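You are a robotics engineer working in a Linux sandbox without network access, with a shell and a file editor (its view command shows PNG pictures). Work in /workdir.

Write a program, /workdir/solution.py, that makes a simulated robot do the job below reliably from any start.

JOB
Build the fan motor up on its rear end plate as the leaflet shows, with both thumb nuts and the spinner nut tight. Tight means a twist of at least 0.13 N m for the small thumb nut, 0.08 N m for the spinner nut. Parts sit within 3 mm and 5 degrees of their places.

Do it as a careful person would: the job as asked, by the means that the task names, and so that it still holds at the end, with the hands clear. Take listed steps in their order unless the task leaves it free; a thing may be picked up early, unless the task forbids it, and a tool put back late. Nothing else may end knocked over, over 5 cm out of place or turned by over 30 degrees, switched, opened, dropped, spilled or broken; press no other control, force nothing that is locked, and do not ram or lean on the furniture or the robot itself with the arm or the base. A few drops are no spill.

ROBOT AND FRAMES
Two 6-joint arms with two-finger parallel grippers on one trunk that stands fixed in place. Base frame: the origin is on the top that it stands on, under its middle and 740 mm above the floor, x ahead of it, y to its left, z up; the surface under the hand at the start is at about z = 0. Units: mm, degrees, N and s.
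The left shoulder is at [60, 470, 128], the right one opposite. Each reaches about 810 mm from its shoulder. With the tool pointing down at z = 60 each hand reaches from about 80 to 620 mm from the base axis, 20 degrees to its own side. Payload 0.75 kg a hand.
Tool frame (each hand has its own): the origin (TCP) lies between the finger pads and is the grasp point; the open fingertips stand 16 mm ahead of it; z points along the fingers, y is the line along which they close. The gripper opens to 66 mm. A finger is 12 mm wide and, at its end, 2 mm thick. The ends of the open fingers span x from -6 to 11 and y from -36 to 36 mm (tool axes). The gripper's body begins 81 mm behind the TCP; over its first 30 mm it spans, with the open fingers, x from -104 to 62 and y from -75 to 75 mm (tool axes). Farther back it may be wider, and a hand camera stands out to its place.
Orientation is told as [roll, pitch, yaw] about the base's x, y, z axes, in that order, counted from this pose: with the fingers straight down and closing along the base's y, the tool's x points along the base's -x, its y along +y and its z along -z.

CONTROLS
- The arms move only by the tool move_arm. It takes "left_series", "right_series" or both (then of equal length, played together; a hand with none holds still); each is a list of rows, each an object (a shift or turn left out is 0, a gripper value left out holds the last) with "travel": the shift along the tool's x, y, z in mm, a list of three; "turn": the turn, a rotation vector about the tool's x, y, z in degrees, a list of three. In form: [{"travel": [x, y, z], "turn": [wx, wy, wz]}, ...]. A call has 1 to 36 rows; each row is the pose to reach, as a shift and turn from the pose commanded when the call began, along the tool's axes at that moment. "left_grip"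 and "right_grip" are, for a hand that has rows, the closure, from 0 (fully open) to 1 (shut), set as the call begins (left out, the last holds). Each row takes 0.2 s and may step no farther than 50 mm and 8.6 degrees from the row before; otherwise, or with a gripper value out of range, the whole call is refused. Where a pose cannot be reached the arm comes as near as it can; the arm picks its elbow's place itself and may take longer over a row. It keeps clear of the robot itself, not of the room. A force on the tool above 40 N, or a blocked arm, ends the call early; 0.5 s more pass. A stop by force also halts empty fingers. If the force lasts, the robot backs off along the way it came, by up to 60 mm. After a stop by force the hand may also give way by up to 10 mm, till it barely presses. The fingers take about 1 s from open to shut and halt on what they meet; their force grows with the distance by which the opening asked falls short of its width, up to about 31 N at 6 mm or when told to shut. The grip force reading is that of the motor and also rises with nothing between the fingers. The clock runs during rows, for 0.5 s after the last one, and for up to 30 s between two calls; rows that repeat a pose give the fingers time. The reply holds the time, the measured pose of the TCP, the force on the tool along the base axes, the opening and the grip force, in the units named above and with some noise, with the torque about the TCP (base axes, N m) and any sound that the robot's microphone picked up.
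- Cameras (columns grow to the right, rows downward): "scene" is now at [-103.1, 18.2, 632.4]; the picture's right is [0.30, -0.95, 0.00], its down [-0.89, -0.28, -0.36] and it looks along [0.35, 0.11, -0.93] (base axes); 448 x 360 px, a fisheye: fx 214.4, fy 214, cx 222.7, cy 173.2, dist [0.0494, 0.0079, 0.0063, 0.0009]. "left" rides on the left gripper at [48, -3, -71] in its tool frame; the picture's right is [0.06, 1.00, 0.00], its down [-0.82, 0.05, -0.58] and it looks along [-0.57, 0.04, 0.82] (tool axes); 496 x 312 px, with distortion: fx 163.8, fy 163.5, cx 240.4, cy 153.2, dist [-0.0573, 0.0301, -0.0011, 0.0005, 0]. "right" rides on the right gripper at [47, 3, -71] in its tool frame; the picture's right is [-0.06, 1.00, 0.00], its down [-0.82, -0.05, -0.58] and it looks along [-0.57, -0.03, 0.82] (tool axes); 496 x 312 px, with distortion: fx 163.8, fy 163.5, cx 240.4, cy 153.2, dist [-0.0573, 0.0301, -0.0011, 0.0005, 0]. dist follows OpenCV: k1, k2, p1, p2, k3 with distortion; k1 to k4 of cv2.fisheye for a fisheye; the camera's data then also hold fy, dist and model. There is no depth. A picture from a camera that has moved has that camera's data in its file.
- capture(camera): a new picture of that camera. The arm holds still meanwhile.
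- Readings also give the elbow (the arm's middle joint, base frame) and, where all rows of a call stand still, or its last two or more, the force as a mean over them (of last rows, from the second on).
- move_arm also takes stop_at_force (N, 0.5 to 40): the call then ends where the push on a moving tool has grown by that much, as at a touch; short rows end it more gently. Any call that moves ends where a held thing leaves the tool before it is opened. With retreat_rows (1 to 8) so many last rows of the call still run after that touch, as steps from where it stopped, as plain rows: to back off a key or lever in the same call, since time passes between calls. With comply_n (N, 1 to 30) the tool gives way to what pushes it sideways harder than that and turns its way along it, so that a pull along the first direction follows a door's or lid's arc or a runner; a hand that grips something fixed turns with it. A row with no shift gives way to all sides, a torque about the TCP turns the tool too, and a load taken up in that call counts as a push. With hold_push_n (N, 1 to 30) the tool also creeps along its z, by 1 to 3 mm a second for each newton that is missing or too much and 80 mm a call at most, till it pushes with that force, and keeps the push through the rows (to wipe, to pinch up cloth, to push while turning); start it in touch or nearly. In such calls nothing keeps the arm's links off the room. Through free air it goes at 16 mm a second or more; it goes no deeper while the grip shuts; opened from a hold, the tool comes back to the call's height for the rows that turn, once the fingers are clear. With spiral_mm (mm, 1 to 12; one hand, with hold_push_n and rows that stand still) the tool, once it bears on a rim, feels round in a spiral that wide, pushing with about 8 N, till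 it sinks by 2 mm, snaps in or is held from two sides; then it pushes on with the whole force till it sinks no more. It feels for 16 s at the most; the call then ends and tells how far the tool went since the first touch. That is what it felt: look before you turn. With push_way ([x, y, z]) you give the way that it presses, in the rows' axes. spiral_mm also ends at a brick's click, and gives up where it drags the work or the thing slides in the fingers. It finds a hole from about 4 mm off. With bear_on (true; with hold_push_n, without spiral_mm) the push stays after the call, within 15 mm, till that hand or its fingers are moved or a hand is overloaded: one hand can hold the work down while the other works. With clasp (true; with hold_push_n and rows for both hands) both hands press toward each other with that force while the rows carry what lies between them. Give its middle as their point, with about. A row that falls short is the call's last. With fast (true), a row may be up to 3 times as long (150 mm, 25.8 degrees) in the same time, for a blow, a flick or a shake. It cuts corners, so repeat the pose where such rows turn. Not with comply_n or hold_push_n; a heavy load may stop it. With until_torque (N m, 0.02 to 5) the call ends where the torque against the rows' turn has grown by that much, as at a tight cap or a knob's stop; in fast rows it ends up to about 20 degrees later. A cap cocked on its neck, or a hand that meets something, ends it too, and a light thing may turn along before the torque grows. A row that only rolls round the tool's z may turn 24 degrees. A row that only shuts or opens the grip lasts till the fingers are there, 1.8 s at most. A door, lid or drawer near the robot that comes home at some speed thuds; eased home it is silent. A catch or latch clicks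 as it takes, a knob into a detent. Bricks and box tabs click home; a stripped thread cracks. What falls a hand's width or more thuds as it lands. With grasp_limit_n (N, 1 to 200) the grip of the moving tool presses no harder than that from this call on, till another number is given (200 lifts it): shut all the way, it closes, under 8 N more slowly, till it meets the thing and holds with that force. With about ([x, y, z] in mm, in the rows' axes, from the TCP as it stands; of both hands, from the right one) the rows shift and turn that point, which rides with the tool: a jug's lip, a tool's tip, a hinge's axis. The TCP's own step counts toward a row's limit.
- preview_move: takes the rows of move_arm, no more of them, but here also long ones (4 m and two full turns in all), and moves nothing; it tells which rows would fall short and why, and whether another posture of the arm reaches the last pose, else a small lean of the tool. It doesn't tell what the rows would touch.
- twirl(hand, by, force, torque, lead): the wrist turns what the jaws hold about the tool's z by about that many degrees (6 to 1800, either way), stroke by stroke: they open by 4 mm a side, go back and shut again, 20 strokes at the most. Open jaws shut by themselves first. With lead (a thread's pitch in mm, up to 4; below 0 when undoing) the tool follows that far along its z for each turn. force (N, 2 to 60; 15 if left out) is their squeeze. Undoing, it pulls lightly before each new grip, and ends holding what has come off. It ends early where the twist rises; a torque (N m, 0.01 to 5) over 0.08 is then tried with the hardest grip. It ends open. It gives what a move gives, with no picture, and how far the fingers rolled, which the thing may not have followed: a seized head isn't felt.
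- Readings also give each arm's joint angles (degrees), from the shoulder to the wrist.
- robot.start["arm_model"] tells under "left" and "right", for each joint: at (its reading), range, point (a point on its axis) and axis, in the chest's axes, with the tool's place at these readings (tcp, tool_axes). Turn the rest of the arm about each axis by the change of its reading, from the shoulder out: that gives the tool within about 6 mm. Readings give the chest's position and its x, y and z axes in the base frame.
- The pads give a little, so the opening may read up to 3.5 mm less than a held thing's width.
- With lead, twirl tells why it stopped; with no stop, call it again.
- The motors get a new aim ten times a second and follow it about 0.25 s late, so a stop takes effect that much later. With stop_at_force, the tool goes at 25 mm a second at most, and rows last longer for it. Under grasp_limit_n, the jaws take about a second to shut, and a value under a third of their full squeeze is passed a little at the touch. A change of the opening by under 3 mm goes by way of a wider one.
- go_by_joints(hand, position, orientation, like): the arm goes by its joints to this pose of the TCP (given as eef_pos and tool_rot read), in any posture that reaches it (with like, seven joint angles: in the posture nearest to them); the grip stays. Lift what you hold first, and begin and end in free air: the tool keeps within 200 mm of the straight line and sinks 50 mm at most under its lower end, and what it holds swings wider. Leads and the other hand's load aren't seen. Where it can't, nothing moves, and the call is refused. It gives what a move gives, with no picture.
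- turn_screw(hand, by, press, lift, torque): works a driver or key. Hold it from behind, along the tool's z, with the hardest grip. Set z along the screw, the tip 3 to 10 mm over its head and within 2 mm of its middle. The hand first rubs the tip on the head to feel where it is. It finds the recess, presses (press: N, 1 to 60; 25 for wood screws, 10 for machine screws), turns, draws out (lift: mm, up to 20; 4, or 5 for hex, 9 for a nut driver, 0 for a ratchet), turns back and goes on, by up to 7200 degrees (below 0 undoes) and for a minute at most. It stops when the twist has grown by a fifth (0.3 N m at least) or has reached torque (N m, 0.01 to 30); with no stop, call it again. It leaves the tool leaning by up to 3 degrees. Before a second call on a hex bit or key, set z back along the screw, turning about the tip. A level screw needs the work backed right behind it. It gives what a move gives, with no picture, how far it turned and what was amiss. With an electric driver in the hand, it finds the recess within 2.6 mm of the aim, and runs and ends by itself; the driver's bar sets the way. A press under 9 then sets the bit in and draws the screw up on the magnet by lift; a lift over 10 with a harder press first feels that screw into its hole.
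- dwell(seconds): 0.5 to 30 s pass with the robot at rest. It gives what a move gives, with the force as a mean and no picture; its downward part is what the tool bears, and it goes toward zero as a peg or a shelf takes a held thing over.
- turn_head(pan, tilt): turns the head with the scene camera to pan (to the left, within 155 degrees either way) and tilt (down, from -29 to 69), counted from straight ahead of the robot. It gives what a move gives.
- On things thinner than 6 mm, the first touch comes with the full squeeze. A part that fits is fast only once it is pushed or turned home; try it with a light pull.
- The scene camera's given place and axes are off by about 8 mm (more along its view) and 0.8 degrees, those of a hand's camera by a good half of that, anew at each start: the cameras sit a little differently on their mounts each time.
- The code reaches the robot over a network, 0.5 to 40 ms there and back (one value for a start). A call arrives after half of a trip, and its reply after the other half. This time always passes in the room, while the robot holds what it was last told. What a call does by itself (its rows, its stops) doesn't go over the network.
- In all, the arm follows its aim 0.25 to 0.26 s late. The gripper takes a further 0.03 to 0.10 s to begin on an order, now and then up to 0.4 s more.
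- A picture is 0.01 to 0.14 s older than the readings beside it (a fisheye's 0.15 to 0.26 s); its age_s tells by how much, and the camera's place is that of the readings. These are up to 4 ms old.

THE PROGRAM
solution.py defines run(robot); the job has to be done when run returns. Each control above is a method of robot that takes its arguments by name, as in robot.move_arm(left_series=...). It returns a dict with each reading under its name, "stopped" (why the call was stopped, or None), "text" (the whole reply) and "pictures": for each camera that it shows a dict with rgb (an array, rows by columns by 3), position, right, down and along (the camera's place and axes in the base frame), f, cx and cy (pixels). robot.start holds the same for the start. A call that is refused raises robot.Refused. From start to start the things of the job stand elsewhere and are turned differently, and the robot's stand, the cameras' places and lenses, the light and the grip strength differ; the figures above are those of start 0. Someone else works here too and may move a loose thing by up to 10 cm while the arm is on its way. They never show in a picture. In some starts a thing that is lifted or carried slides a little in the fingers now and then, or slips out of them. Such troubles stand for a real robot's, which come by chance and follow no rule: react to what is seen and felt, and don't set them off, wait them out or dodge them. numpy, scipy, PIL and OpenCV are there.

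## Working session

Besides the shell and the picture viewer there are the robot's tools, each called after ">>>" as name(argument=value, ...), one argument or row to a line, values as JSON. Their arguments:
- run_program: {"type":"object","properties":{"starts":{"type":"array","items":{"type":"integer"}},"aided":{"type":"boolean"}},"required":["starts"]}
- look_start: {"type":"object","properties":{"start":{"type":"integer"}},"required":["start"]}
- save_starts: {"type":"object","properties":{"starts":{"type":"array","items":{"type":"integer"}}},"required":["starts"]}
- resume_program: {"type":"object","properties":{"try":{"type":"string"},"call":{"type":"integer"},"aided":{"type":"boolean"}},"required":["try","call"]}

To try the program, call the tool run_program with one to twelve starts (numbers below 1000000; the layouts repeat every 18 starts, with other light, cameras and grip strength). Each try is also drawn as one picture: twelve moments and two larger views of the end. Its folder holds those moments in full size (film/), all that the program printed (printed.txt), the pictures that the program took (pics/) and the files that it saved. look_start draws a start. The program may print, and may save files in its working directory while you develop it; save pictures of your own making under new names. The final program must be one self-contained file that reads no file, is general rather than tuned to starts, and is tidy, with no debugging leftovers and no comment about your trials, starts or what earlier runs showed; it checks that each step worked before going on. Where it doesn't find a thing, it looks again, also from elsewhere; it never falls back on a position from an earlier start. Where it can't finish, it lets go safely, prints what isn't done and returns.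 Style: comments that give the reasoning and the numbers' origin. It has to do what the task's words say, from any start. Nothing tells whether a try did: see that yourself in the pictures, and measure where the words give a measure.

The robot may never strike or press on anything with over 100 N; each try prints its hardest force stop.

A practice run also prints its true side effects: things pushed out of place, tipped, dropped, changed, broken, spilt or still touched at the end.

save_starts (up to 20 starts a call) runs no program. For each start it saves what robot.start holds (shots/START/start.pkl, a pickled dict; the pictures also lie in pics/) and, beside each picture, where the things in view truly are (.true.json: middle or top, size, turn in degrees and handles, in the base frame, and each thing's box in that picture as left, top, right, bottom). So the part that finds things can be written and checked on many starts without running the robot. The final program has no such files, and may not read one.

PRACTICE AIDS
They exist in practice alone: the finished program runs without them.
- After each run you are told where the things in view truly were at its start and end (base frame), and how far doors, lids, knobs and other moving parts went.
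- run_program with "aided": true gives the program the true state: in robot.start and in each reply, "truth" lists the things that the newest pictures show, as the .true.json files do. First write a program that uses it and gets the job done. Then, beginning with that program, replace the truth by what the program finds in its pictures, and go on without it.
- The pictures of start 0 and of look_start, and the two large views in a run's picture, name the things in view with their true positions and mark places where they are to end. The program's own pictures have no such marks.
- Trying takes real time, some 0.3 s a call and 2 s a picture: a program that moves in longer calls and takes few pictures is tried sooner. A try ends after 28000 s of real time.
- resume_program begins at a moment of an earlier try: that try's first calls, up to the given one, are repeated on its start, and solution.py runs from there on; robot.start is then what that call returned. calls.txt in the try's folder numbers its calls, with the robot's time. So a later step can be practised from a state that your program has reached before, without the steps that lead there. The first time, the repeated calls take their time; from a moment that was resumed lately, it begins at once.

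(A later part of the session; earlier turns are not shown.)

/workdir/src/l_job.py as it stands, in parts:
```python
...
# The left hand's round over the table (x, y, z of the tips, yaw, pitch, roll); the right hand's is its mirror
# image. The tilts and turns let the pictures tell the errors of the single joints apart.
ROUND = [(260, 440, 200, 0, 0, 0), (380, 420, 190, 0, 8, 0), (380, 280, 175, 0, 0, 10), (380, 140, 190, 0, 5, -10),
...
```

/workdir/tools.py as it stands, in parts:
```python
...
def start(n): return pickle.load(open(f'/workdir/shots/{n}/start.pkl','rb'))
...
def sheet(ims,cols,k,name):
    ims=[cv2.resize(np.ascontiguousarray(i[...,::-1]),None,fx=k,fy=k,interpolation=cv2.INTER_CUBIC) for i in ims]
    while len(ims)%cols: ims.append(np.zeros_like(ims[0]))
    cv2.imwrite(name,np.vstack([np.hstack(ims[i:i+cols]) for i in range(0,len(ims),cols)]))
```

View /workdir/runs/023_start11/film.png

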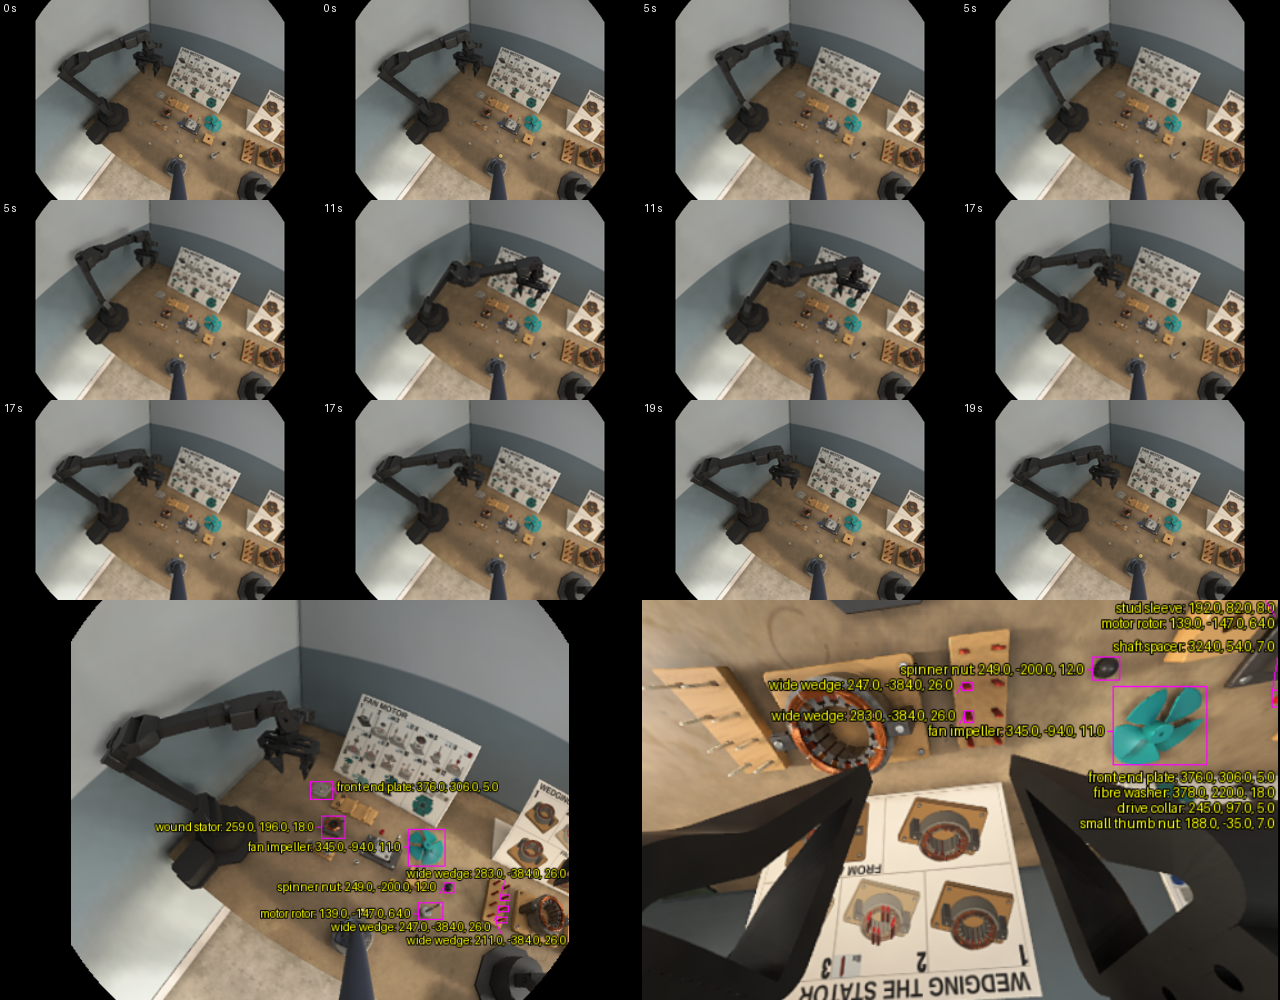

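```bash
cd /workdir && cat > lg.py <<'EOF'
import pickle, numpy as np
np.set_printoptions(precision=2,suppress=True,linewidth=220)
def load(run,n): return pickle.load(open(f'/workdir/runs/{run:03d}_start{n}/log.pkl','rb'))
EOF
python - <<'EOF'
from lg import *
for n in [0,2,3,5,6,7,8,9,11,14,15,16]:
    L=load(23,n); E=np.array([c[2]['left_elbow'] for c in L['calls'] if 'left_elbow' in c[2]]); Q=np.array([c[2]['left_joint angles'] for c in L['calls'] if 'left_elbow' in c[2]])
    R=np.array([c[2]['right_elbow'] for c in L['calls'] if 'left_elbow' in c[2]])
    print(n,'start',E[0],'max y',E[:,1].max(),'min x',E[:,0].min(),'min q1',Q[:,1].min(),'| right min y',R[:,1].min(),R[:,0].min())
    for i,c in enumerate(L['calls']):
        t=' '.join(c[3])
        if 'leant' in t or 'blocked' in t:
            print('    ',i,c[2]['left_elbow'],c[2]['left_eef_pos'],c[2]['left_joint angles'][:4],t[:90])
EOF
```

```text
0 start [ 67.8 466.1 431.7] max y 515.3 min x -43.9 min q1 -31.5 | right min y -515.5 -38.7
2 start [116.8 405.2 419.8] max y 520.7 min x -42.7 min q1 -31.3 | right min y -516.4 -43.3
     401 [0.9, 520.7, 427.9] [221.2, 322.8, 177.8] [41.5, -26.1, 0.0, 124.9] the left upper arm leant on something, up to 32 N hardest press of base, trunk or arm so f
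     403 [38.6, 488.6, 432.4] [224.0, 326.5, 51.9] [40.7, -17.0, 0.0, 144.2] the left upper arm leant on something, up to 36 N hardest press of base, trunk or arm so f
     413 [162.9, 295.6, 360.1] [305.9, 26.2, 179.0] [60.7, 30.3, 0.0, 55.6] the left upper arm leant on something, up to 37 N hardest press of base, trunk or arm so f
3 start [ 36.  474.1 433.4] max y 590.5 min x -77.5 min q1 -37.7 | right min y -513.7 -44.0
5 start [ 85.9 453.5 431.5] max y 515.2 min x -45.2 min q1 -31.1 | right min y -516.6 -40.8
6 start [120.7 397.2 420.6] max y 517.3 min x -44.1 min q1 -31.2 | right min y -517.2 -42.5
7 start [ 47.5 478.2 436. ] max y 516.2 min x -42.0 min q1 -31.0 | right min y -518.8 -44.2
8 start [ 43.6 469.9 435.2] max y 550.0 min x -41.4 min q1 -31.2 | right min y -516.1 -43.1
9 start [ 76.9 467.5 432.9] max y 514.0 min x -41.2 min q1 -31.1 | right min y -517.4 -68.8
11 start [ 39.5 481.9 432.5] max y 512.1 min x -35.2 min q1 -29.1 | right min y -494.1 -40.9
     16 [19.2, 511.3, 428.9] [269.1, 299.2, 204.2] [45.6, -21.9, 0.0, 117.3] the left upper arm leant on something, up to 40 N hardest press of base, trunk or arm so f
     18 [23.6, 512.1, 427.8] [247.4, 292.7, 201.0] [46.9, -21.6, 0.0, 117.2] the left upper arm leant on something, up to 40 N hardest press of base, trunk or arm so f
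     19 [12.3, 510.2, 426.6] [253.1, 316.7, 203.8] [41.5, -22.9, 0.0, 117.7] the left upper arm leant on something, up to 39 N hardest press of base, trunk or arm so f
14 start [ 87.4 446.1 433.5] max y 527.2 min x -44.4 min q1 -31.3 | right min y -511.3 -44.3
     352 [23.7, 520.4, 426.6] [187.6, 276.2, 186.1] [53.4, -22.8, 0.0, 120.9] the left upper arm leant on something, up to 33 N hardest press of base, trunk or arm so f
     354 [23.7, 520.4, 426.6] [186.0, 274.9, 186.1] [53.4, -22.8, 0.0, 120.9] the left upper arm leant on something, up to 44 N hardest press of base, trunk or arm so f
     356 [22.4, 516.8, 430.7] [186.7, 276.7, 185.4] [53.4, -22.8, 0.0, 121.1] the left upper arm leant on something, up to 38 N hardest press of base, trunk or arm so f
     358 [26.0, 516.4, 428.1] [186.6, 276.9, 184.5] [53.4, -22.8, 0.0, 121.2] the left upper arm leant on something, up to 43 N hardest press of base, trunk or arm so f
     360 [26.0, 516.4, 428.1] [185.7, 275.6, 185.3] [53.4, -22.8, 0.0, 121.1] the left upper arm leant on something, up to 45 N hardest press of base, trunk or arm so f
     362 [26.0, 516.4, 428.1] [186.7, 276.6, 184.8] [53.4, -22.8, 0.0, 121.1] the left upper arm leant on something, up to 44 N hardest press of base, trunk or arm so f
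     364 [24.8, 517.1, 427.2] [187.4, 277.3, 184.8] [53.4, -22.8, 0.0, 121.2] the left upper arm leant on something, up to 35 N hardest press of base, trunk or arm so f
     366 [54.2, 480.3, 433.8] [178.4, 271.8, 56.3] [56.3, -12.9, 0.0, 139.3] the left upper arm leant on something, up to 40 N hardest press of base, trunk or arm so f
     376 [26.0, 519.5, 427.8] [181.0, 272.6, 160.8] [55.0, -22.6, 0.0, 125.7] the left upper arm leant on something, up to 42 N hardest press of base, trunk or arm so f
     378 [28.0, 519.1, 426.2] [180.3, 272.0, 187.3] [55.4, -22.6, 0.0, 120.5] the left upper arm leant on something, up to 41 N hardest press of base, trunk or arm so f
15 start [118.8 399.  416.8] max y 512.2 min x -34.6 min q1 -29.8 | right min y -494.1 -37.7
     16 [19.6, 512.2, 430.4] [271.0, 301.4, 205.9] [45.0, -21.9, 0.0, 117.1] the left upper arm leant on something, up to 46 N hardest press of base, trunk or arm so f
     17 [10.5, 507.5, 428.4] [267.7, 327.3, 208.3] [38.7, -23.4, 0.0, 117.3] the left upper arm leant on something, up to 34 N hardest press of base, trunk or arm so f
16 start [109.4 410.4 422.8] max y 521.6 min x -40.6 min q1 -31.0 | right min y -517.2 -43.7
     16 [12.8, 515.1, 426.8] [269.2, 301.8, 207.1] [45.3, -23.0, 0.0, 117.8] the left upper arm leant on something, up to 13 N
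     18 [38.5, 504.5, 433.9] [154.5, 251.5, 189.4] [59.2, -19.0, 0.0, 117.6] the left upper arm leant on something, up to 17 N
     272 [19.8, 513.3, 431.6] [212.5, 297.2, 188.1] [48.3, -22.5, 0.0, 120.2] the left upper arm leant on something, up to 22 N
     274 [63.0, 469.2, 433.2] [209.7, 294.9, 48.6] [48.7, -11.0, 0.0, 139.3] the left upper arm leant on something, up to 20 N
     284 [142.0, 295.8, 372.0] [264.5, 33.5, 185.0] [64.9, 26.9, 0.0, 60.1] the left upper arm leant on something, up to 13 N
```

```bash
cd /workdir && python - <<'EOF'
from tools import *
ims=[start(n)['pictures']['scene']['rgb'] for n in range(18)]
for n,i in enumerate(ims):
    ims[n]=i=i.copy(); cv2.putText(i,str(n),(5,25),0,.9,(255,255,0),2)
sheet(ims,6,.72,'v/all.png')
EOF
```

```text
(no output)
```

View /workdir/v/all.png

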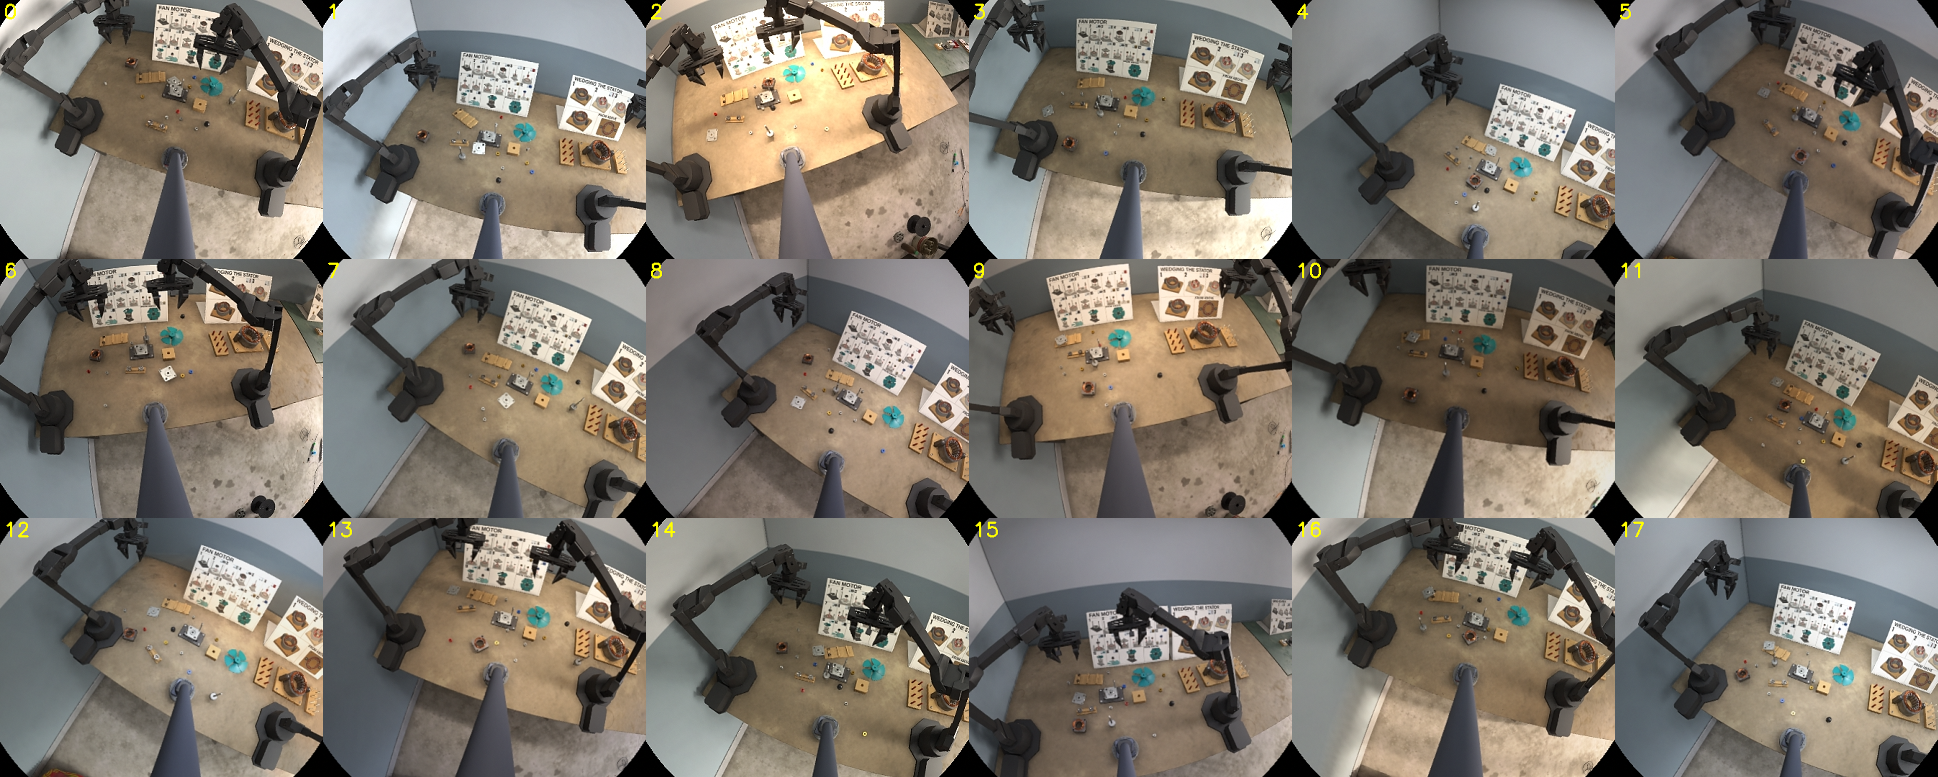

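```bash
cd /workdir; for n in 0 3 5 8; do echo "=== $n"; grep -B4 "fell short" runs/023_start$n/log.txt | grep -v "^--" | head -12 | cut -c1-200; done; python - <<'EOF'
from lg import *
for n in [0,3,5,8]:
    L=load(23,n)
    for tag,call,args in L['notes']:
        if tag=='TROUBLE' and 'fell short' in args[0]:
            for i in (call-2,call-1):
                c=L['calls'][i]; print(n,i,c[0],c[2].get('left_eef_pos'),c[2].get('left_tool_rot'),c[2].get('left_joint angles'),' '.join(c[3])[:300])
            break
EOF
```

```text
=== 0
479 870s stuck 5.73 [0.40 -0.30 4.70]
.480 887s said the left tool went since the first touch: [-1.2, 1.0, -2.0]
480 887s spiral 3.33 None
.481 888s press 3.43
484 892s TROUBLE the left hand fell short of its pose 
=== 3
.382 687s said left hand out of reach, approached as far as the arm can: row 5 (row 5: the arm would meet the robot's body; short by 5.0 mm and 1.0 degrees)
.383 688s said left hand out of reach, approached as far as the arm can: row 5 (row 5: the arm would meet the robot's body; short by 4.0 mm and 0.0 degrees)
.384 690s said left hand out of reach, approached as far as the arm can: row 5 (row 5: the arm would meet the robot's body; short by 5.0 mm and 1.0 degrees)
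.385 691s said left hand out of reach, approached as far as the arm can: row 3 (row 3: the arm would meet the robot's body; short by 6.0 mm and 0.0 degrees)
386 691s TROUBLE the left hand fell short of its pose 
.410 749s said left hand out of reach, approached as far as the arm can: row 5 (row 5: the arm would meet the robot's body; short by 4.0 mm and 0.0 degrees)
.411 749s watch []
411 749s seen plate(226.2 480.2 0.4 y127) [ 0.72 -0.16 -1.32] 0.79 0.73 0.42
.412 750s said left hand out of reach, approached as far as the arm can: row 1 (row 1: the arm would meet the robot's body; short by 20.0 mm and 1.0 degrees)
413 750s TROUBLE the left hand fell short of its pose 
.437 812s watch []
.439 814s watch []
=== 5
488 1133s stuck 14.07 [3.70 -0.30 3.80]
.489 1150s said the left tool went since the first touch: [-0.1, -0.8, 0.0]
489 1150s spiral 14.02 None
.490 1152s press 14.13
493 1155s TROUBLE the left hand fell short of its pose 
=== 8
336 662s stuck 2.98 [-0.80 -0.10 8.40]
.337 679s said the left tool went since the first touch: [-0.1, 1.5, -0.2]
337 679s spiral 2.56 None
.338 680s press 2.56
341 683s TROUBLE the left hand fell short of its pose 
0 482 move_arm [312.9, 80.8, 100.5] [-1.1, -2.9, -1.8] [57.7, 21.9, 0.0, 84.3, -1.8, 71.3, 56.4] 
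0 483 move_arm [299.8, 79.0, 178.1] [2.3, 2.3, -3.3] [58.2, 22.6, 0.0, 68.3, 0.6, 92.4, 54.9] 
3 384 move_arm [225.5, 484.1, 40.3] [0.4, 0.9, 40.0] [-5.1, -23.5, 0.0, 152.1, 0.2, 52.5, 34.6] left hand out of reach, approached as far as the arm can: row 5 (row 5: the arm would meet the robot's body; short by 5.0 mm and 1.0 degrees)
3 385 move_arm [225.4, 484.5, 39.1] [0.4, 0.9, 39.8] [-5.2, -23.3, 0.0, 152.2, 0.3, 52.0, 34.4] left hand out of reach, approached as far as the arm can: row 3 (row 3: the arm would meet the robot's body; short by 6.0 mm and 0.0 degrees)
5 491 move_arm [289.9, 101.6, 105.4] [2.2, -0.5, -47.9] [59.1, 17.8, 0.0, 89.8, -2.4, 72.4, 11.9] 
5 492 move_arm [274.8, 93.9, 135.5] [-0.2, 1.5, -50.6] [60.1, 17.1, 0.0, 84.9, 0.4, 79.6, 9.3] 
8 339 move_arm [286.2, 102.9, 97.3] [-2.8, -3.2, -45.8] [57.4, 15.4, 0.0, 95.0, 2.3, 65.9, 10.6] 
8 340 move_arm [302.0, 114.0, 138.5] [-0.2, 0.9, -42.9] [55.6, 16.0, 0.0, 85.9, 0.4, 79.0, 12.7] 
```

```bash
cd /workdir && grep -v '^\.' runs/023_start0/log.txt | grep -vE " (found|fixture|shaft|again) " | cut -c1-150 | sed 's/ \+/ /g' | head -230
```

```text
90 155s STEP bearing
90 155s pick plate(373.4 104.2 6.3 y52 t6.7) left yaw -38 lean 30 room 0.8 merit -7.4 open 66
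94 163s seen plate(373.5 104.9 6.1 y52 t7.1) [ 0.16 0.69 -0.18] 0.81 0.89 0.40
102 177s shut [-0.37 1.17 0.13] 57.20 31.20
104 178s held plate(-0.8 0.0 -0.6 y90 t24.3) [0.48 0.08 0.35] 0.68 57.20
104 178s set down plate(320.0 380.0 1.7 y0) 11.64
106 184s held plate(-0.4 0.1 -0.3 y90 t26.0) [-0.27 -0.02 0.18] 0.30 57.60
110 190s down plate(314.7 381.7 8.3 y0 t1.0)
132 228s pick bearing(120.8 87.3 17.0) left yaw -90 lean 0 room 24.3 merit 0.1 open 38
137 244s seen bearing(121.2 87.3 16.8) [ 0.36 0.02 -0.22] 0.72 0.74 1.69
145 257s shut [-0.81 -0.38 -0.08] 21.10 31.10
147 258s held bearing(0.4 0.0 3.7) [ 0.38 0.16 -0.08] 0.83 21.10
149 264s held bearing(0.8 0.2 3.6) [-0.07 -0.32 0.06] 0.57 21.10
153 271s over [0.14 0.17 0.01]
155 273s at seat [-0.08 0.24 0.56] 
160 279s inspect bearing [ 0.1 0.03 -0.01] 0.15 0.73 0.60 1.02
160 279s STEP sleeve
160 279s pick sleeve(172.1 81.3 0.0) left yaw -75 lean 0 room 32.0 merit 9.9 open 28
164 284s seen sleeve(172.4 82.2 0.0) [0.23 0.89 0.02] 0.66 0.71 0.55
168 289s shut [0.56 0.55 0.08] 10.70 31.70
170 290s held sleeve(-0.4 0.0 10.1) [-0.12 0.26 -0.01] 0.61 10.70
172 294s held sleeve(-0.6 0.3 10.1) [ 0.1 -0.32 -0.01] 0.62 10.70
176 302s over [0.33 0.15 0.36]
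178 310s at seat [ 0.24 -0.37 -0.36] 
183 315s inspect sleeve [ 0.26 -0.15 0.08] 0.21 0.61 0.65 0.72
183 315s STEP sleeve
183 315s pick sleeve(183.5 19.7 0.0) left yaw -75 lean 0 room 12.1 merit 9.3 open 28
187 320s seen sleeve(183.4 19.6 0.0) [-0.08 -0.04 0.03] 0.65 0.76 0.33
192 327s shut [-0.65 0.04 -0.96] 11.20 30.60
194 329s held sleeve(-0.2 0.0 9.0) [ 0.04 0.3 -0.01] 0.55 11.20
196 333s held sleeve(-0.1 0.3 9.0) [-0.32 -0.34 -0.02] 0.60 11.10
198 337s over [-0.12 0.24 0.56]
201 346s at seat [ 0.15 -0.19 -0.47] 
206 352s inspect sleeve [-1.2 0.08 0.02] 0.04 0.53 0.49 0.63
206 352s STEP stator
206 352s in the way nut(365.8 20.7 0.0)
206 352s pick nut(365.8 20.7 0.0) left yaw -15 lean 0 room 8.7 merit 7.4 open 32
210 365s seen nut(366.4 21.4 0.0) [0.59 0.73 0.04] 0.46 0.58 2.48
218 378s shut [-0. -1.35 0.79] 15.90 31.40
220 380s held nut(-2.1 0.0 6.8) [-0.03 0.23 0. ] 0.33 15.90
220 380s set down nut(190.0 190.0 0.0) 11.89
222 386s held nut(-2.2 0.2 6.8) [-0.27 -0.11 -0. ] 0.58 15.90
226 391s down nut(187.8 193.2 -0.4 t1.0)
228 394s pick stator(424.9 355.8 0.0 y-0) left yaw -0 lean 0 room 40.0 merit 10.1 open 66
232 402s seen stator(424.8 356.6 0.1 y0) [-0.16 0.82 0.1 ] 0.52 0.53 1.38
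239 414s shut [-0.19 0.13 -0.36] 57.60 30.70
241 416s TROUBLE the stator is not held right 
261 447s pick stator(422.2 354.8 0.0 y1) left yaw -89 lean 0 room 40.0 merit 8.1 open 66
266 464s seen stator(422.3 354.6 0.1 y1) [ 0.13 -0.23 0.08] 0.51 0.47 0.72
273 475s shut [-0.25 0.14 -0.54] 57.60 31.00
275 477s held stator(-0.2 0.0 14.5 y90) [ 0.49 -0.17 -0.16] 0.43 57.60
277 482s held stator(0.3 -0.2 14.3 y90 t1.2) [-0.04 0.03 -0.06] 0.40 57.60
282 492s over [-0.07 0.1 -0.31]
287 516s stuck 38.41 [0.10 0.20 1.80]
288 524s spiral -0.83 stopped in row 2 (left hand): it sank and bears again, or is held from two sides; the commanded pose is now the measured one
290 526s at seat [ 0.26 -0.46 -0.83] 
295 530s inspect stator [ 0.44 -0.43 -0.95] 1.02 0.56 0.56 0.51
295 530s STEP rotor
295 530s pick rotor(341.4 -191.1 0.0) right yaw 45 lean 0 room 40.0 merit 6.2 open 23
300 543s seen rotor(340.8 -190.2 -0.0) [-0.58 0.93 -0.01] 0.51 0.46 0.14
308 556s shut [ 1.25 -0.46 0.19] 6.80 30.90
310 558s held rotor(0.7 0.0 82.2) [-0.54 0.36 -0.04] 0.66 6.80
310 558s set down rotor(110.0 -20.0 0.0) 11.42
312 563s held rotor(0.2 0.4 82.1) [ 0.12 -0.34 -0.03] 0.75 6.70
317 572s down rotor(109.0 -24.5 -1.2 t1.1)
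319 575s pick rotor(109.0 -24.5 0.0) left yaw -60 lean 0 room 19.7 merit 9.4 open 23
324 586s seen rotor(109.1 -26.5 -0.0) [ 0.07 -2.05 -0.05] 0.46 0.51 0.45
335 605s shut [ 0.39 -0.16 -2.91] 6.80 30.90
337 606s held rotor(0.3 0.0 79.1) [ 0.81 0.11 -0.01] 0.72 6.80
339 611s held rotor(1.1 0.1 79.1 t0.6) [-0.09 -0.25 -0.02] 0.57 6.80
342 616s over [-0.57 -0.29 1.01]
345 622s at seat [ 0.36 -1.9 -0.5 ] 
350 627s inspect rotor [ 2.08 -0.31 -0.07] 1.34 0.56 0.49 0.53
350 627s STEP red spacer
350 627s pick spacer(215.5 43.0 0.0) left yaw -90 lean 0 room 15.8 merit 9.0 open 30
354 634s seen spacer(215.8 43.5 0.0) [0.29 0.52 0.02] 0.64 0.78 1.00
359 640s shut [-0.92 0.17 -2.12] 12.80 30.90
361 642s held spacer(-0.2 0.0 3.9) [-0.17 0.21 -0.01] 0.48 12.80
363 646s held spacer(-0.3 0.2 3.9) [-0.05 -0.07 0.02] 0.65 12.80
366 652s over [-0.01 -0.08 1.37]
369 662s at seat [ 0.92 -1.27 -1.44] 
374 668s inspect red spacer [-1.31 0.93 -0.01] 0.28 0.56 0.50 1.08
374 668s STEP bearing
374 668s pick bearing(123.2 141.5 17.0) left yaw -0 lean 0 room 40.0 merit 0.8 open 38
378 675s seen bearing(123.0 142.3 17.1) [-0.18 0.79 0.08] 0.69 0.73 2.13
383 682s shut [-1.02 1.21 -0.4 ] 20.80 30.60
385 684s held bearing(-1.0 0.0 3.4) [0.2 0.06 0.1 ] 0.69 20.80
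387 688s held bearing(-0.8 0.1 3.5 t0.6) [-0.06 -0.23 -0.02] 0.51 20.80
389 692s over [ 0.14 0.09 -1.13]
391 707s stuck 67.46 [1.00 -1.30 5.30]
392 712s spiral 62.14 stopped in row 2 (left hand): it sank and bears again, or is held from two sides; the commanded pose is now the measured one
393 719s stuck 62.13 [2.70 -3.70 5.20]
394 732s spiral -2.54 stopped in row 2 (left hand): it sank and bears again, or is held from two sides; the commanded pose is now the measured one
396 733s at seat [ 9.12 -8.9 -2.44] 
401 739s inspect bearing [-0.85 2.46 -0.1 ] 0.24 0.43 0.33 4.86
401 739s STEP sleeve
401 739s pick sleeve(157.2 -54.9 0.0) left yaw -75 lean 0 room 31.1 merit 9.9 open 28
405 744s seen sleeve(157.7 -55.6 -0.0) [ 0.49 -0.65 -0.03] 0.63 0.77 0.49
414 759s shut [-1.57 0.88 -2.14] 10.70 31.10
416 760s held sleeve(-1.3 0.0 7.9) [-0.26 -0.27 -0.01] 0.65 10.70
418 765s held sleeve(-1.5 -0.3 7.8) [0.3 0.3 0.02] 0.40 10.70
420 769s over [-0.07 -0.41 0.83]
422 773s at seat [ 0.4 -0.64 -0.66] 
427 778s inspect sleeve [-0.08 -0.29 0.07] 0.05 0.53 0.63 0.73
427 778s STEP sleeve
427 778s pick sleeve(267.2 442.4 0.0) left yaw 30 lean 0 room 22.8 merit 9.2 open 28
431 786s seen sleeve(265.9 442.9 -0.0) [-1.31 0.45 -0.02] 0.67 0.61 1.03
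438 797s shut [-0.44 -0.07 0.02] 10.90 30.60
440 799s held sleeve(-0.4 0.0 10.0) [-0.14 0.1 0.01] 0.60 10.90
443 806s held sleeve(-0.6 0.1 10.0 t0.5) [-0.33 -0.09 0. ] 0.50 10.90
445 810s over [-0.01 0.51 -0.78]
447 814s at seat [ 0.03 -0.24 -0.54] 
452 819s inspect sleeve [-0.71 0.48 0.09] 0.09 0.67 0.81 0.83
452 819s STEP front end plate
452 819s pick plate(314.7 381.7 1.7 y0) left yaw 0 lean 0 room 40.0 merit 10.1 open 66
456 826s seen plate(314.2 381.6 1.7 y0) [-0.51 -0.02 -0.01] 0.74 0.75 1.19
464 839s shut [-0.04 0.55 -0.66] 57.00 30.90
466 841s held plate(-0.0 0.0 -1.0 y-180) [ 0.43 -0.02 -0.08] 0.65 57.00
468 845s held plate(0.4 -0.0 -1.0 y-179 t0.6) [ 0.02 0.09 -0.28] 0.65 57.00
469 847s over [ 0.53 0.33 -0.45]
475 860s over [-0.46 -0.47 0.9 ]
477 865s stuck 15.17 [0.20 -0.80 4.40]
478 869s spiral 5.73 stopped in row 2 (left hand): it sank and bears again, or is held from two sides; the commanded pose is now the measured one
479 870s stuck 5.73 [0.40 -0.30 4.70]
480 887s spiral 3.33 None
484 892s TROUBLE the left hand fell short of its pose 
484 892s set down plate(290.0 370.0 1.7 y-30) 11.94
486 896s held plate(0.4 0.1 -1.3 y-180 t1.0) [-1.9 0.09 0.24] 0.46 57.00
491 904s down plate(284.1 371.2 5.2 y-30 t1.4)
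493 906s pick plate(284.1 371.2 1.7 y-30) left yaw -30 lean 0 room 40.0 merit 10.1 open 66
497 911s seen plate(284.5 370.7 1.6 y-30) [ 0.35 -0.47 -0.15] 0.76 0.74 0.49
503 920s shut [-0.83 0.05 -0.14] 57.30 31.00
505 922s held plate(-0.7 0.0 -0.4 y-180) [ 0.48 -0.05 -0.11] 0.63 57.30
507 927s held plate(-0.3 -0.1 -0.5 y-180 t0.5) [ 0.19 0.08 -0.27] 0.63 57.30
509 931s over [-0.12 0.25 -1.35]
514 941s over [ 0.45 0.09 -0.11]
517 948s stuck 6.34 [-0.60 2.30 3.50]
518 962s spiral 3.77 stopped in row 2 (left hand): it sank and bears again, or is held from two sides; the commanded pose is now the measured one
519 964s stuck 3.87 [1.20 -1.20 5.10]
520 980s spiral 3.23 None
524 985s held plate(-0.1 0.0 -0.8 y-180 t0.9) [-0.51 -0.11 0.15] 0.44 57.30
529 995s over [ 0.83 -0.05 -0.38]
533 1004s over [-0.47 -0.38 -0.36]
535 1008s stuck 6.99 [0.90 0.20 3.40]
536 1018s spiral 4.70 stopped in row 2 (left hand): it sank and bears again, or is held from two sides; the commanded pose is now the measured one
537 1020s stuck 4.80 [2.10 -2.80 5.80]
538 1037s spiral 3.37 None
542 1042s held plate(-0.6 -0.1 -0.7 y-179 t1.5) [-0.53 0.12 -0.76] 0.66 57.30
545 1048s over [-0.04 -0.67 0.68]
551 1061s over [ 0.2 0.61 -1.11]
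553 1065s stuck 5.64 [0.50 1.10 6.00]
554 1082s spiral 3.60 None
555 1083s stuck 3.60 [0.30 0.60 5.30]
556 1100s spiral 1.92 None
558 1102s at seat [-1.02 0.62 2.22] 
563 1107s inspect front end plate [0.15 0.51 4.03] 4.85 0.63 0.76 0.83
563 1107s STEP washer
563 1107s pick washer(331.3 267.0 17.0) left yaw 27 lean 0 room 19.8 merit 3.1 open 30
567 1112s seen washer(330.7 267.7 17.1) [-0.59 0.73 0.11] 0.57 0.74 2.40
572 1119s shut [-0.24 0.27 0.54] 14.20 30.70
574 1121s held washer(-0.1 0.0 -1.0) [0.14 0.13 0.01] 0.70 14.20
576 1126s held washer(0.1 0.1 -0.9) [ 0.08 0.22 -0.03] 0.72 14.20
577 1128s over [ 0.56 0.35 -0.34]
579 1132s stuck 2.92 [0.10 0.20 4.70]
580 1149s spiral 2.47 None
582 1150s at seat [0.5 0. 3.97] 
587 1156s inspect washer [ 0.88 -0.69 0.24] 0.43 0.77 0.86 1.86
587 1156s STEP washer
587 1156s pick washer(364.9 279.8 17.0) left yaw 20 lean 0 room 40.0 merit 5.3 open 30
591 1162s seen washer(364.4 280.7 17.1) [-0.54 0.88 0.13] 0.54 0.67 2.51
598 1173s shut [-0.62 -0.76 -0.72] 14.00 31.50
600 1174s held washer(-0.8 0.0 -2.2) [-0.02 0.12 -0.01] 0.71 14.00
602 1179s held washer(-0.8 0.1 -2.2 t0.7) [ 0.08 0.2 -0.04] 0.65 14.00
606 1187s over [ 0.18 0.23 -0.4 ]
608 1191s stuck 6.66 [0.50 -0.70 2.60]
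609 1209s spiral 1.99 None
611 1210s at seat [0.27 1.11 3.49] 
616 1216s inspect washer [ 0.2 -0.2 -0.01] 0.04 0.45 0.43 2.38
616 1216s STEP thumb nut
616 1216s pick nut(241.0 222.1 0.0) left yaw -105 lean 0 room 22.9 merit 8.7 open 32
620 1223s seen nut(240.8 222.3 -0.2) [-0.22 0.26 -0.15] 0.63 0.73 1.39
624 1228s shut [ 0.16 1.26 -0.21] 16.00 31.50
626 1230s held nut(-3.8 0.0 5.8) [0.23 0.16 0.02] 0.74 16.00
628 1235s held nut(-3.6 0.2 5.8 t0.6) [0.18 0.01 0.08] 0.52 16.00
629 1237s over [ 0.27 -0.23 0.43]
631 1239s at seat [0.7 0.04 5.21] 
633 1241s started [ 0.66 -0.85 5.12] 
750 1450s tighten [0.05 0.09 0.06 0.05 0.08 0.06] [0.06 0.05 0.08 0.02 0.12 0.11 0.12 0.12 0.08 0.14 0.1 0.12 0.12 0.12 0.11 0.14 0.08] 16.00 30.90 
791 1488s tighten [0.03 0.06 0.1 0.04 0.04 0.05] [0.02 0.03 0.11 0.05 0.03 0.07 0.07 0.04 0.05 0.08 0.11 0.09 0.04 0.09 0.05 0.03 0.06] 15.70 31.00 
837 1537s tighten [0.08 0.06 0.05 0.08 0.04 0.1 ] [0.07 0.05 0.06 0.07 0.04 0.06 0.07 0.01 0.07 0.01 0.05 0.07 0.02 0.05 0.14 0.1 0.06] 15.90 31.20 
877 1570s tighten [0.06 0.05 0.07 0.08 0.05 0.08] [0.11 0.05 0.06 0.1 0.12 0.08 0.11 0.04 0.04 0.05 0.04 0.02 0.04 0.06 0.08 0.04 0.04] 15.80 30.20 
921 1613s tighten [0.05 0.06 0.09 0.11 0.07 0.09] [0.1 0.09 0.08 0.05 0.04 0.07 0.05 0.08 0.05 0.05 0.05 0.08 0.05 0.07 0.08 0.08 0.05] 16.10 31.00 
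961 1650s tighten [0.09 0.08 0.05 0.08 0.07 0.04] [0.09 0.06 0.09 0.12 0.1 0.1 0.11 0.09 0.11 0.12 0.08 0.08 0.08 0.09 0.07 0.08 0.1 ] 15.60 30.90 
1002 1686s tighten [0.03 0.06 0.06 0.06 0.05 0.09] [0.1 0.12 0.09 0.13 0.08 0.11 0.11 0.12 0.1 0.09 0.07 0.09 0.1 0.12 0.09 0.09 0.05] 16.00 30.20 
1043 1722s tighten [0.06 0.06 0.08 0.08 0.06 0.06] [0.09 0.05 0.07 0.04 0.1 0.11 0.1 0.05 0.09 0.05 0.07 0.08 0.11 0.06 0.08 0.07 0.05] 15.80 31.10 
1092 1777s tighten [0.08 0.05 0.09 0.05 0.12 0.08] [0.08 0.04 0.09 0.02 0.05 0.05 0.06 0.06 0.05 0.03 0.02 0.01 0. 0.02 0.02 0.01 0.03] 15.80 31.10 
1135 1819s tighten [0.1 0.05 0.08 0.04 0.06 0.06] [0.06 0.04 0.08 0.04 0.04 0.04 0.06 0.06 0.08 0.06 0.11 0.04 0.06 0.08 0.04 0.05 0.11] 15.80 31.10 
1180 1863s tighten [0.07 0.07 0.05 0.08 0.07 0.1 ] [ 0.07 0.06 0.09 0.08 0.06 0.09 0.14 0.03 -0.02 0.01 0.1 0.07 0.06 0.1 0.12 0.07 0
1221 1899s tighten [0.1 0.04 0.08 0.07 0.08 0.1 ] [0.03 0.05 0.07 0.06 0.03 0.1 0.07 0.04 0.05 0.08 0.03 0.07 0.08 0.06 0.07 0.02 0.09] 15.80 31.20 
1267 1947s tighten [0.03 0.09 0.03 0.07 0.04 0.08] [0.09 0.08 0.07 0.1 0.08 0.09 0.12 0.13 0.17 0.1 0.12 0.14 0.16 0.11 0.18 0.01 0.11] 15.40 30.90 
1310 1990s tighten [0.08 0.06 0.04 0.11 0.07 0.05] [0.05 0.06 0.06 0.08 0.12 0.12 0.15 0.13 0.16 0.17 0.11 0.1 0.12 0.09 0.06 0.07 0.1 ] 15.70 30.90 
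1350 2022s tighten [0.05 0.08 0.06 0.06 0.09 0.09] [0.11 0.14 0.12 0.11 0.17 0.13 0.16 0.16 0.2 0.19 0.13 0.12 0.15 0.11 0.2 0.09 0.24] 15.30 30.80 
1359 2032s inspect thumb nut [ 0.03 0.2 -0.24] 0.52 0.58 0.57 2.31
1359 2032s STEP thumb nut
1359 2032s pick nut(187.8 193.2 0.0) left yaw -90 lean 0 room 40.0 merit 10.0 open 32
1363 2040s seen nut(188.1 193.2 -0.1) [ 0.29 -0.08 -0.11] 0.62 0.74 1.72
1367 2045s shut [-1. 0.47 -0.57] 15.80 31.00
1369 2047s held nut(-3.0 0.0 5.4) [0.14 0.17 0.01] 0.64 15.80
1371 2052s held nut(-2.9 0.2 5.4) [0.22 0.32 0.05] 0.61 15.80
1373 2056s over [ 0.16 -0.49 0.24]
1375 2058s at seat [0.34 0.88 5.41] 
1377 2059s started [ 0.56 -0.55 5.31] 
1467 2205s tighten [0.05 0.07 0.06 0.09 0.09 0.04] [0.07 0.11 0.09 0.11 0.17 0.09 0.05 0.02 0.06 0.07 0.07 0.07 0.06 0.05 0.02 0.08 0.04] 15.80 30.90 
1511 2248s tighten [0.06 0.07 0.07 0.06 0.04 0.13] [0.12 0.1 0.12 0.14 0.1 0.14 0.12 0.13 0.18 0.12 0.1 0.05 0.15 0.09 0.09 0.09 0.09] 15.50 31.10 
1556 2293s tighten [0.07 0.07 0.1 0.06 0.09 0.02] [0.11 0.12 0.15 0.14 0.13 0.13 0.16 0.14 0.14 0.12 0.13 0.1 0.11 0.12 0.11 0.15 0.11] 15.80 31.10 
1598 2331s tighten [0.08 0.07 0.07 0.07 0.02 0.1 ] [0.1 0.16 0.13 0.14 0.15 0.18 0.14 0.14 0.15 0.13 0.11 0.16 0.11 0.1 0.09 0.11 0.13] 15.60 30.80 
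1642 2375s tighten [0.1 0.06 0.08 0.1 0.08 0.08] [0.07 0.11 0.1 0.14 0.18 0.12 0.18 0.14 0.1 0.12 0.1 0.11 0.07 0.06 0.11 0.13 0.13] 15.80 30.90 
1653 2389s inspect thumb nut [ 1.29 0.25 -0.21] 1.19 0.64 0.70 2.22
1653 2389s STEP blue collar
1653 2389s pick collar(436.5 10.1 0.0) left yaw -180 lean 0 room 8.3 merit 6.7 open 34
1658 2400s seen collar(436.0 9.3 0.3) [-0.46 -0.78 0.28] 0.70 0.81 2.08
1666 2413s shut [-0.74 0.35 -1.73] 17.00 31.30
1668 2414s held collar(0.7 0.0 0.8) [-0.62 0.13 -0.03] 0.80 17.00
1671 2422s held collar(0.1 0.1 0.7 t1.1) [-0.09 0.01 0.02] 0.88 17.00
1673 2426s over [-0.34 -0.19 0.17]
1675 2435s stuck 37.37 [-0.70 2.50 3.60]
1676 2448s spiral -0.83 stopped in row 2 (left hand): it sank and bears again, or is held from two sides; the commanded pose is now the measured one
1678 2449s at seat [ 1.99 -0.36 -0.83] 
1683 2454s inspect blue collar [ 0.69 0.65 -0.27] 0.60 0.74 0.67 0.87
1683 2454s STEP impeller
```

```bash
cd /workdir && cat >> lg.py <<'EOF'
SHORT={"motor bearing":'bearing',"stud sleeve":'sleeve',"wound stator":'stator',"motor rotor":'rotor',"shaft spacer":'spacer',"front end plate":'plate',"fibre washer":'washer',"small thumb nut":'nut',"drive collar":'collar',"fan impeller":'impeller',"spinner nut":'spinner'}
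def truths(L,i):
    return [t for t in (L['calls'][i][2].get('truth') or []) if t['name'] in SHORT]
def fixture(L):
    f=[a for t,c,a in L['notes'] if t=='fixture'][-1][0][2]; return np.round(f/10)*10
def near(L,i,r=45):
    f=fixture(L)
    return ' '.join('%s(%.0f,%.0f,%.0f%s)'%(SHORT[t['name']],*(np.array(t['centre'])-f),' t%.0f'%t['tilt'] if t.get('tilt',0)>1.5 else '') for t in sorted(truths(L,i),key=lambda t:t['centre'][2]) if np.linalg.norm((np.array(t['centre'])-f)[:2])<r and t['centre'][2]>15)
EOF
python - <<'EOF'
from lg import *
L=load(23,0)
print(L['calls'][160][2]['truth'][:2])
for tag,call,args in L['notes']:
    if tag in('at seat','inspect') and call>340: print(call,tag,args[0] if tag=='inspect' else '',near(L,call))
EOF
```

```text
[{'name': 'motor bearing', 'centre': [310.0, 80.0, 34.0], 'size': [22.0, 22.0, 7.0], 'yaw': -48.0, 'tilt': 0, 'foot_top_z': [30.0, 37.0]}, {'name': 'stud sleeve', 'centre': [184.0, 20.0, 8.0], 'size': [12.0, 12.0, 16.0], 'yaw': 19.0, 'tilt': 0, 'foot_top_z': [0.0, 16.0]}]
345 at seat  stator(0,0,26) rotor(0,-1,55)
350 inspect rotor stator(0,0,26) rotor(0,0,55)
369 at seat  stator(0,0,26) spacer(1,-1,43) rotor(1,-1,55)
374 inspect red spacer stator(0,0,26) spacer(0,0,43) rotor(0,0,55)
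396 at seat  stator(0,0,26) spacer(0,0,43) bearing(8,-8,54 t74) rotor(0,0,55)
401 inspect bearing stator(0,0,26) spacer(0,0,43) bearing(8,-6,47 t86) rotor(0,0,55)
422 at seat  stator(0,0,26) spacer(0,0,43) sleeve(23,-23,44) bearing(8,-6,47 t87) rotor(0,0,55)
427 inspect sleeve stator(0,0,26) spacer(0,0,43) sleeve(23,-23,44) bearing(8,-6,47 t87) rotor(0,0,55)
447 at seat  sleeve(-23,23,8) stator(0,0,26) spacer(0,0,43) sleeve(23,-23,44) sleeve(-23,23,44) bearing(8,-6,47 t87) rotor(0,0,55)
452 inspect sleeve stator(0,0,26) spacer(0,0,43) sleeve(23,-23,44) sleeve(-23,23,44) bearing(8,-6,47 t87) rotor(0,0,55)
558 at seat  stator(0,0,26) sleeve(23,-23,44) sleeve(-23,23,44 t2) bearing(9,-5,47 t92) rotor(0,0,55) plate(0,0,60 t8)
563 inspect front end plate stator(0,0,26) sleeve(23,-23,44) sleeve(-23,23,44) bearing(9,-5,47 t90) rotor(0,0,55) plate(0,0,61 t8)
582 at seat  stator(0,0,26) sleeve(23,-23,44) sleeve(-23,23,44) bearing(9,-5,47 t91) rotor(0,0,55) washer(23,-23,62) plate(1,-1,65 t13)
587 inspect washer stator(0,0,26) sleeve(23,-23,44) sleeve(-23,23,44) bearing(9,-5,47 t90) rotor(0,0,55) washer(23,-23,61 t11) plate(0,-1,64 t11)
611 at seat  sleeve(-23,23,8) stator(0,0,26) sleeve(23,-23,44) sleeve(-23,23,44 t2) bearing(9,-6,47 t91) rotor(0,0,55) plate(0,0,61 t7) washer(-23,24,62 t2) washer(23,-23,67 t7)
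616 inspect washer stator(0,0,26) sleeve(23,-23,44) sleeve(-23,23,44) bearing(9,-6,47 t91) rotor(0,0,55) plate(0,0,61 t7) washer(-21,22,66 t67) washer(23,-23,66 t7)
631 at seat  stator(0,0,26) sleeve(23,-23,44) sleeve(-23,23,44) bearing(9,-5,47 t90) rotor(0,0,55) plate(0,0,62 t5) washer(23,-23,63 t5) washer(-23,23,64 t5) nut(23,-23,72)
1359 inspect thumb nut stator(0,0,26) sleeve(23,-23,44) sleeve(-23,23,44) bearing(2,10,47 t90) rotor(0,0,55) plate(0,0,60 t10) nut(23,-23,66)
1375 at seat  sleeve(-23,23,8) stator(0,0,26) sleeve(23,-23,44) sleeve(-23,23,44) bearing(2,10,47 t90) rotor(0,0,55) plate(0,0,60 t10) nut(-23,23,72)
1653 inspect thumb nut stator(0,0,26) sleeve(23,-22,44) sleeve(-23,23,44) bearing(4,9,47 t91) rotor(0,0,54) plate(0,0,59 t11) nut(23,-23,66) nut(-23,23,70)
1678 at seat  stator(0,0,26) sleeve(23,-22,44) sleeve(-23,23,44) bearing(4,9,47 t91) rotor(1,0,54) plate(0,0,59 t11) nut(23,-23,66) nut(-23,23,70) collar(1,0,84)
1683 inspect blue collar stator(0,0,26) sleeve(23,-22,44) sleeve(-23,23,44) bearing(4,9,47 t91) rotor(0,0,54) plate(0,0,59 t11) nut(23,-23,66) nut(-23,23,70) collar(1,1,84 t2)
1726 at seat  stator(0,0,26) sleeve(23,-22,44) sleeve(-23,23,44) bearing(4,9,47 t91) rotor(1,0,54) plate(0,0,59 t11) collar(1,0,84) impeller(1,0,99)
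1731 inspect impeller stator(0,0,26) sleeve(23,-22,44) sleeve(-23,23,44) bearing(4,9,47 t91) rotor(0,0,54) plate(0,0,59 t11) nut(23,-23,66) collar(0,1,84) impeller(0,1,100)
1753 at seat  stator(0,0,26) sleeve(23,-22,44) sleeve(-23,23,44) bearing(4,9,47 t91) rotor(0,0,54) plate(0,0,59 t11) nut(23,-23,66) collar(0,0,84) impeller(0,1,100) spinner(1,1,129)
1881 inspect spinner nut stator(0,0,26) rotor(0,0,54) plate(0,0,59 t11) nut(23,-23,66) nut(-23,23,70) collar(1,0,84) impeller(1,1,100) spinner(1,1,123)
```

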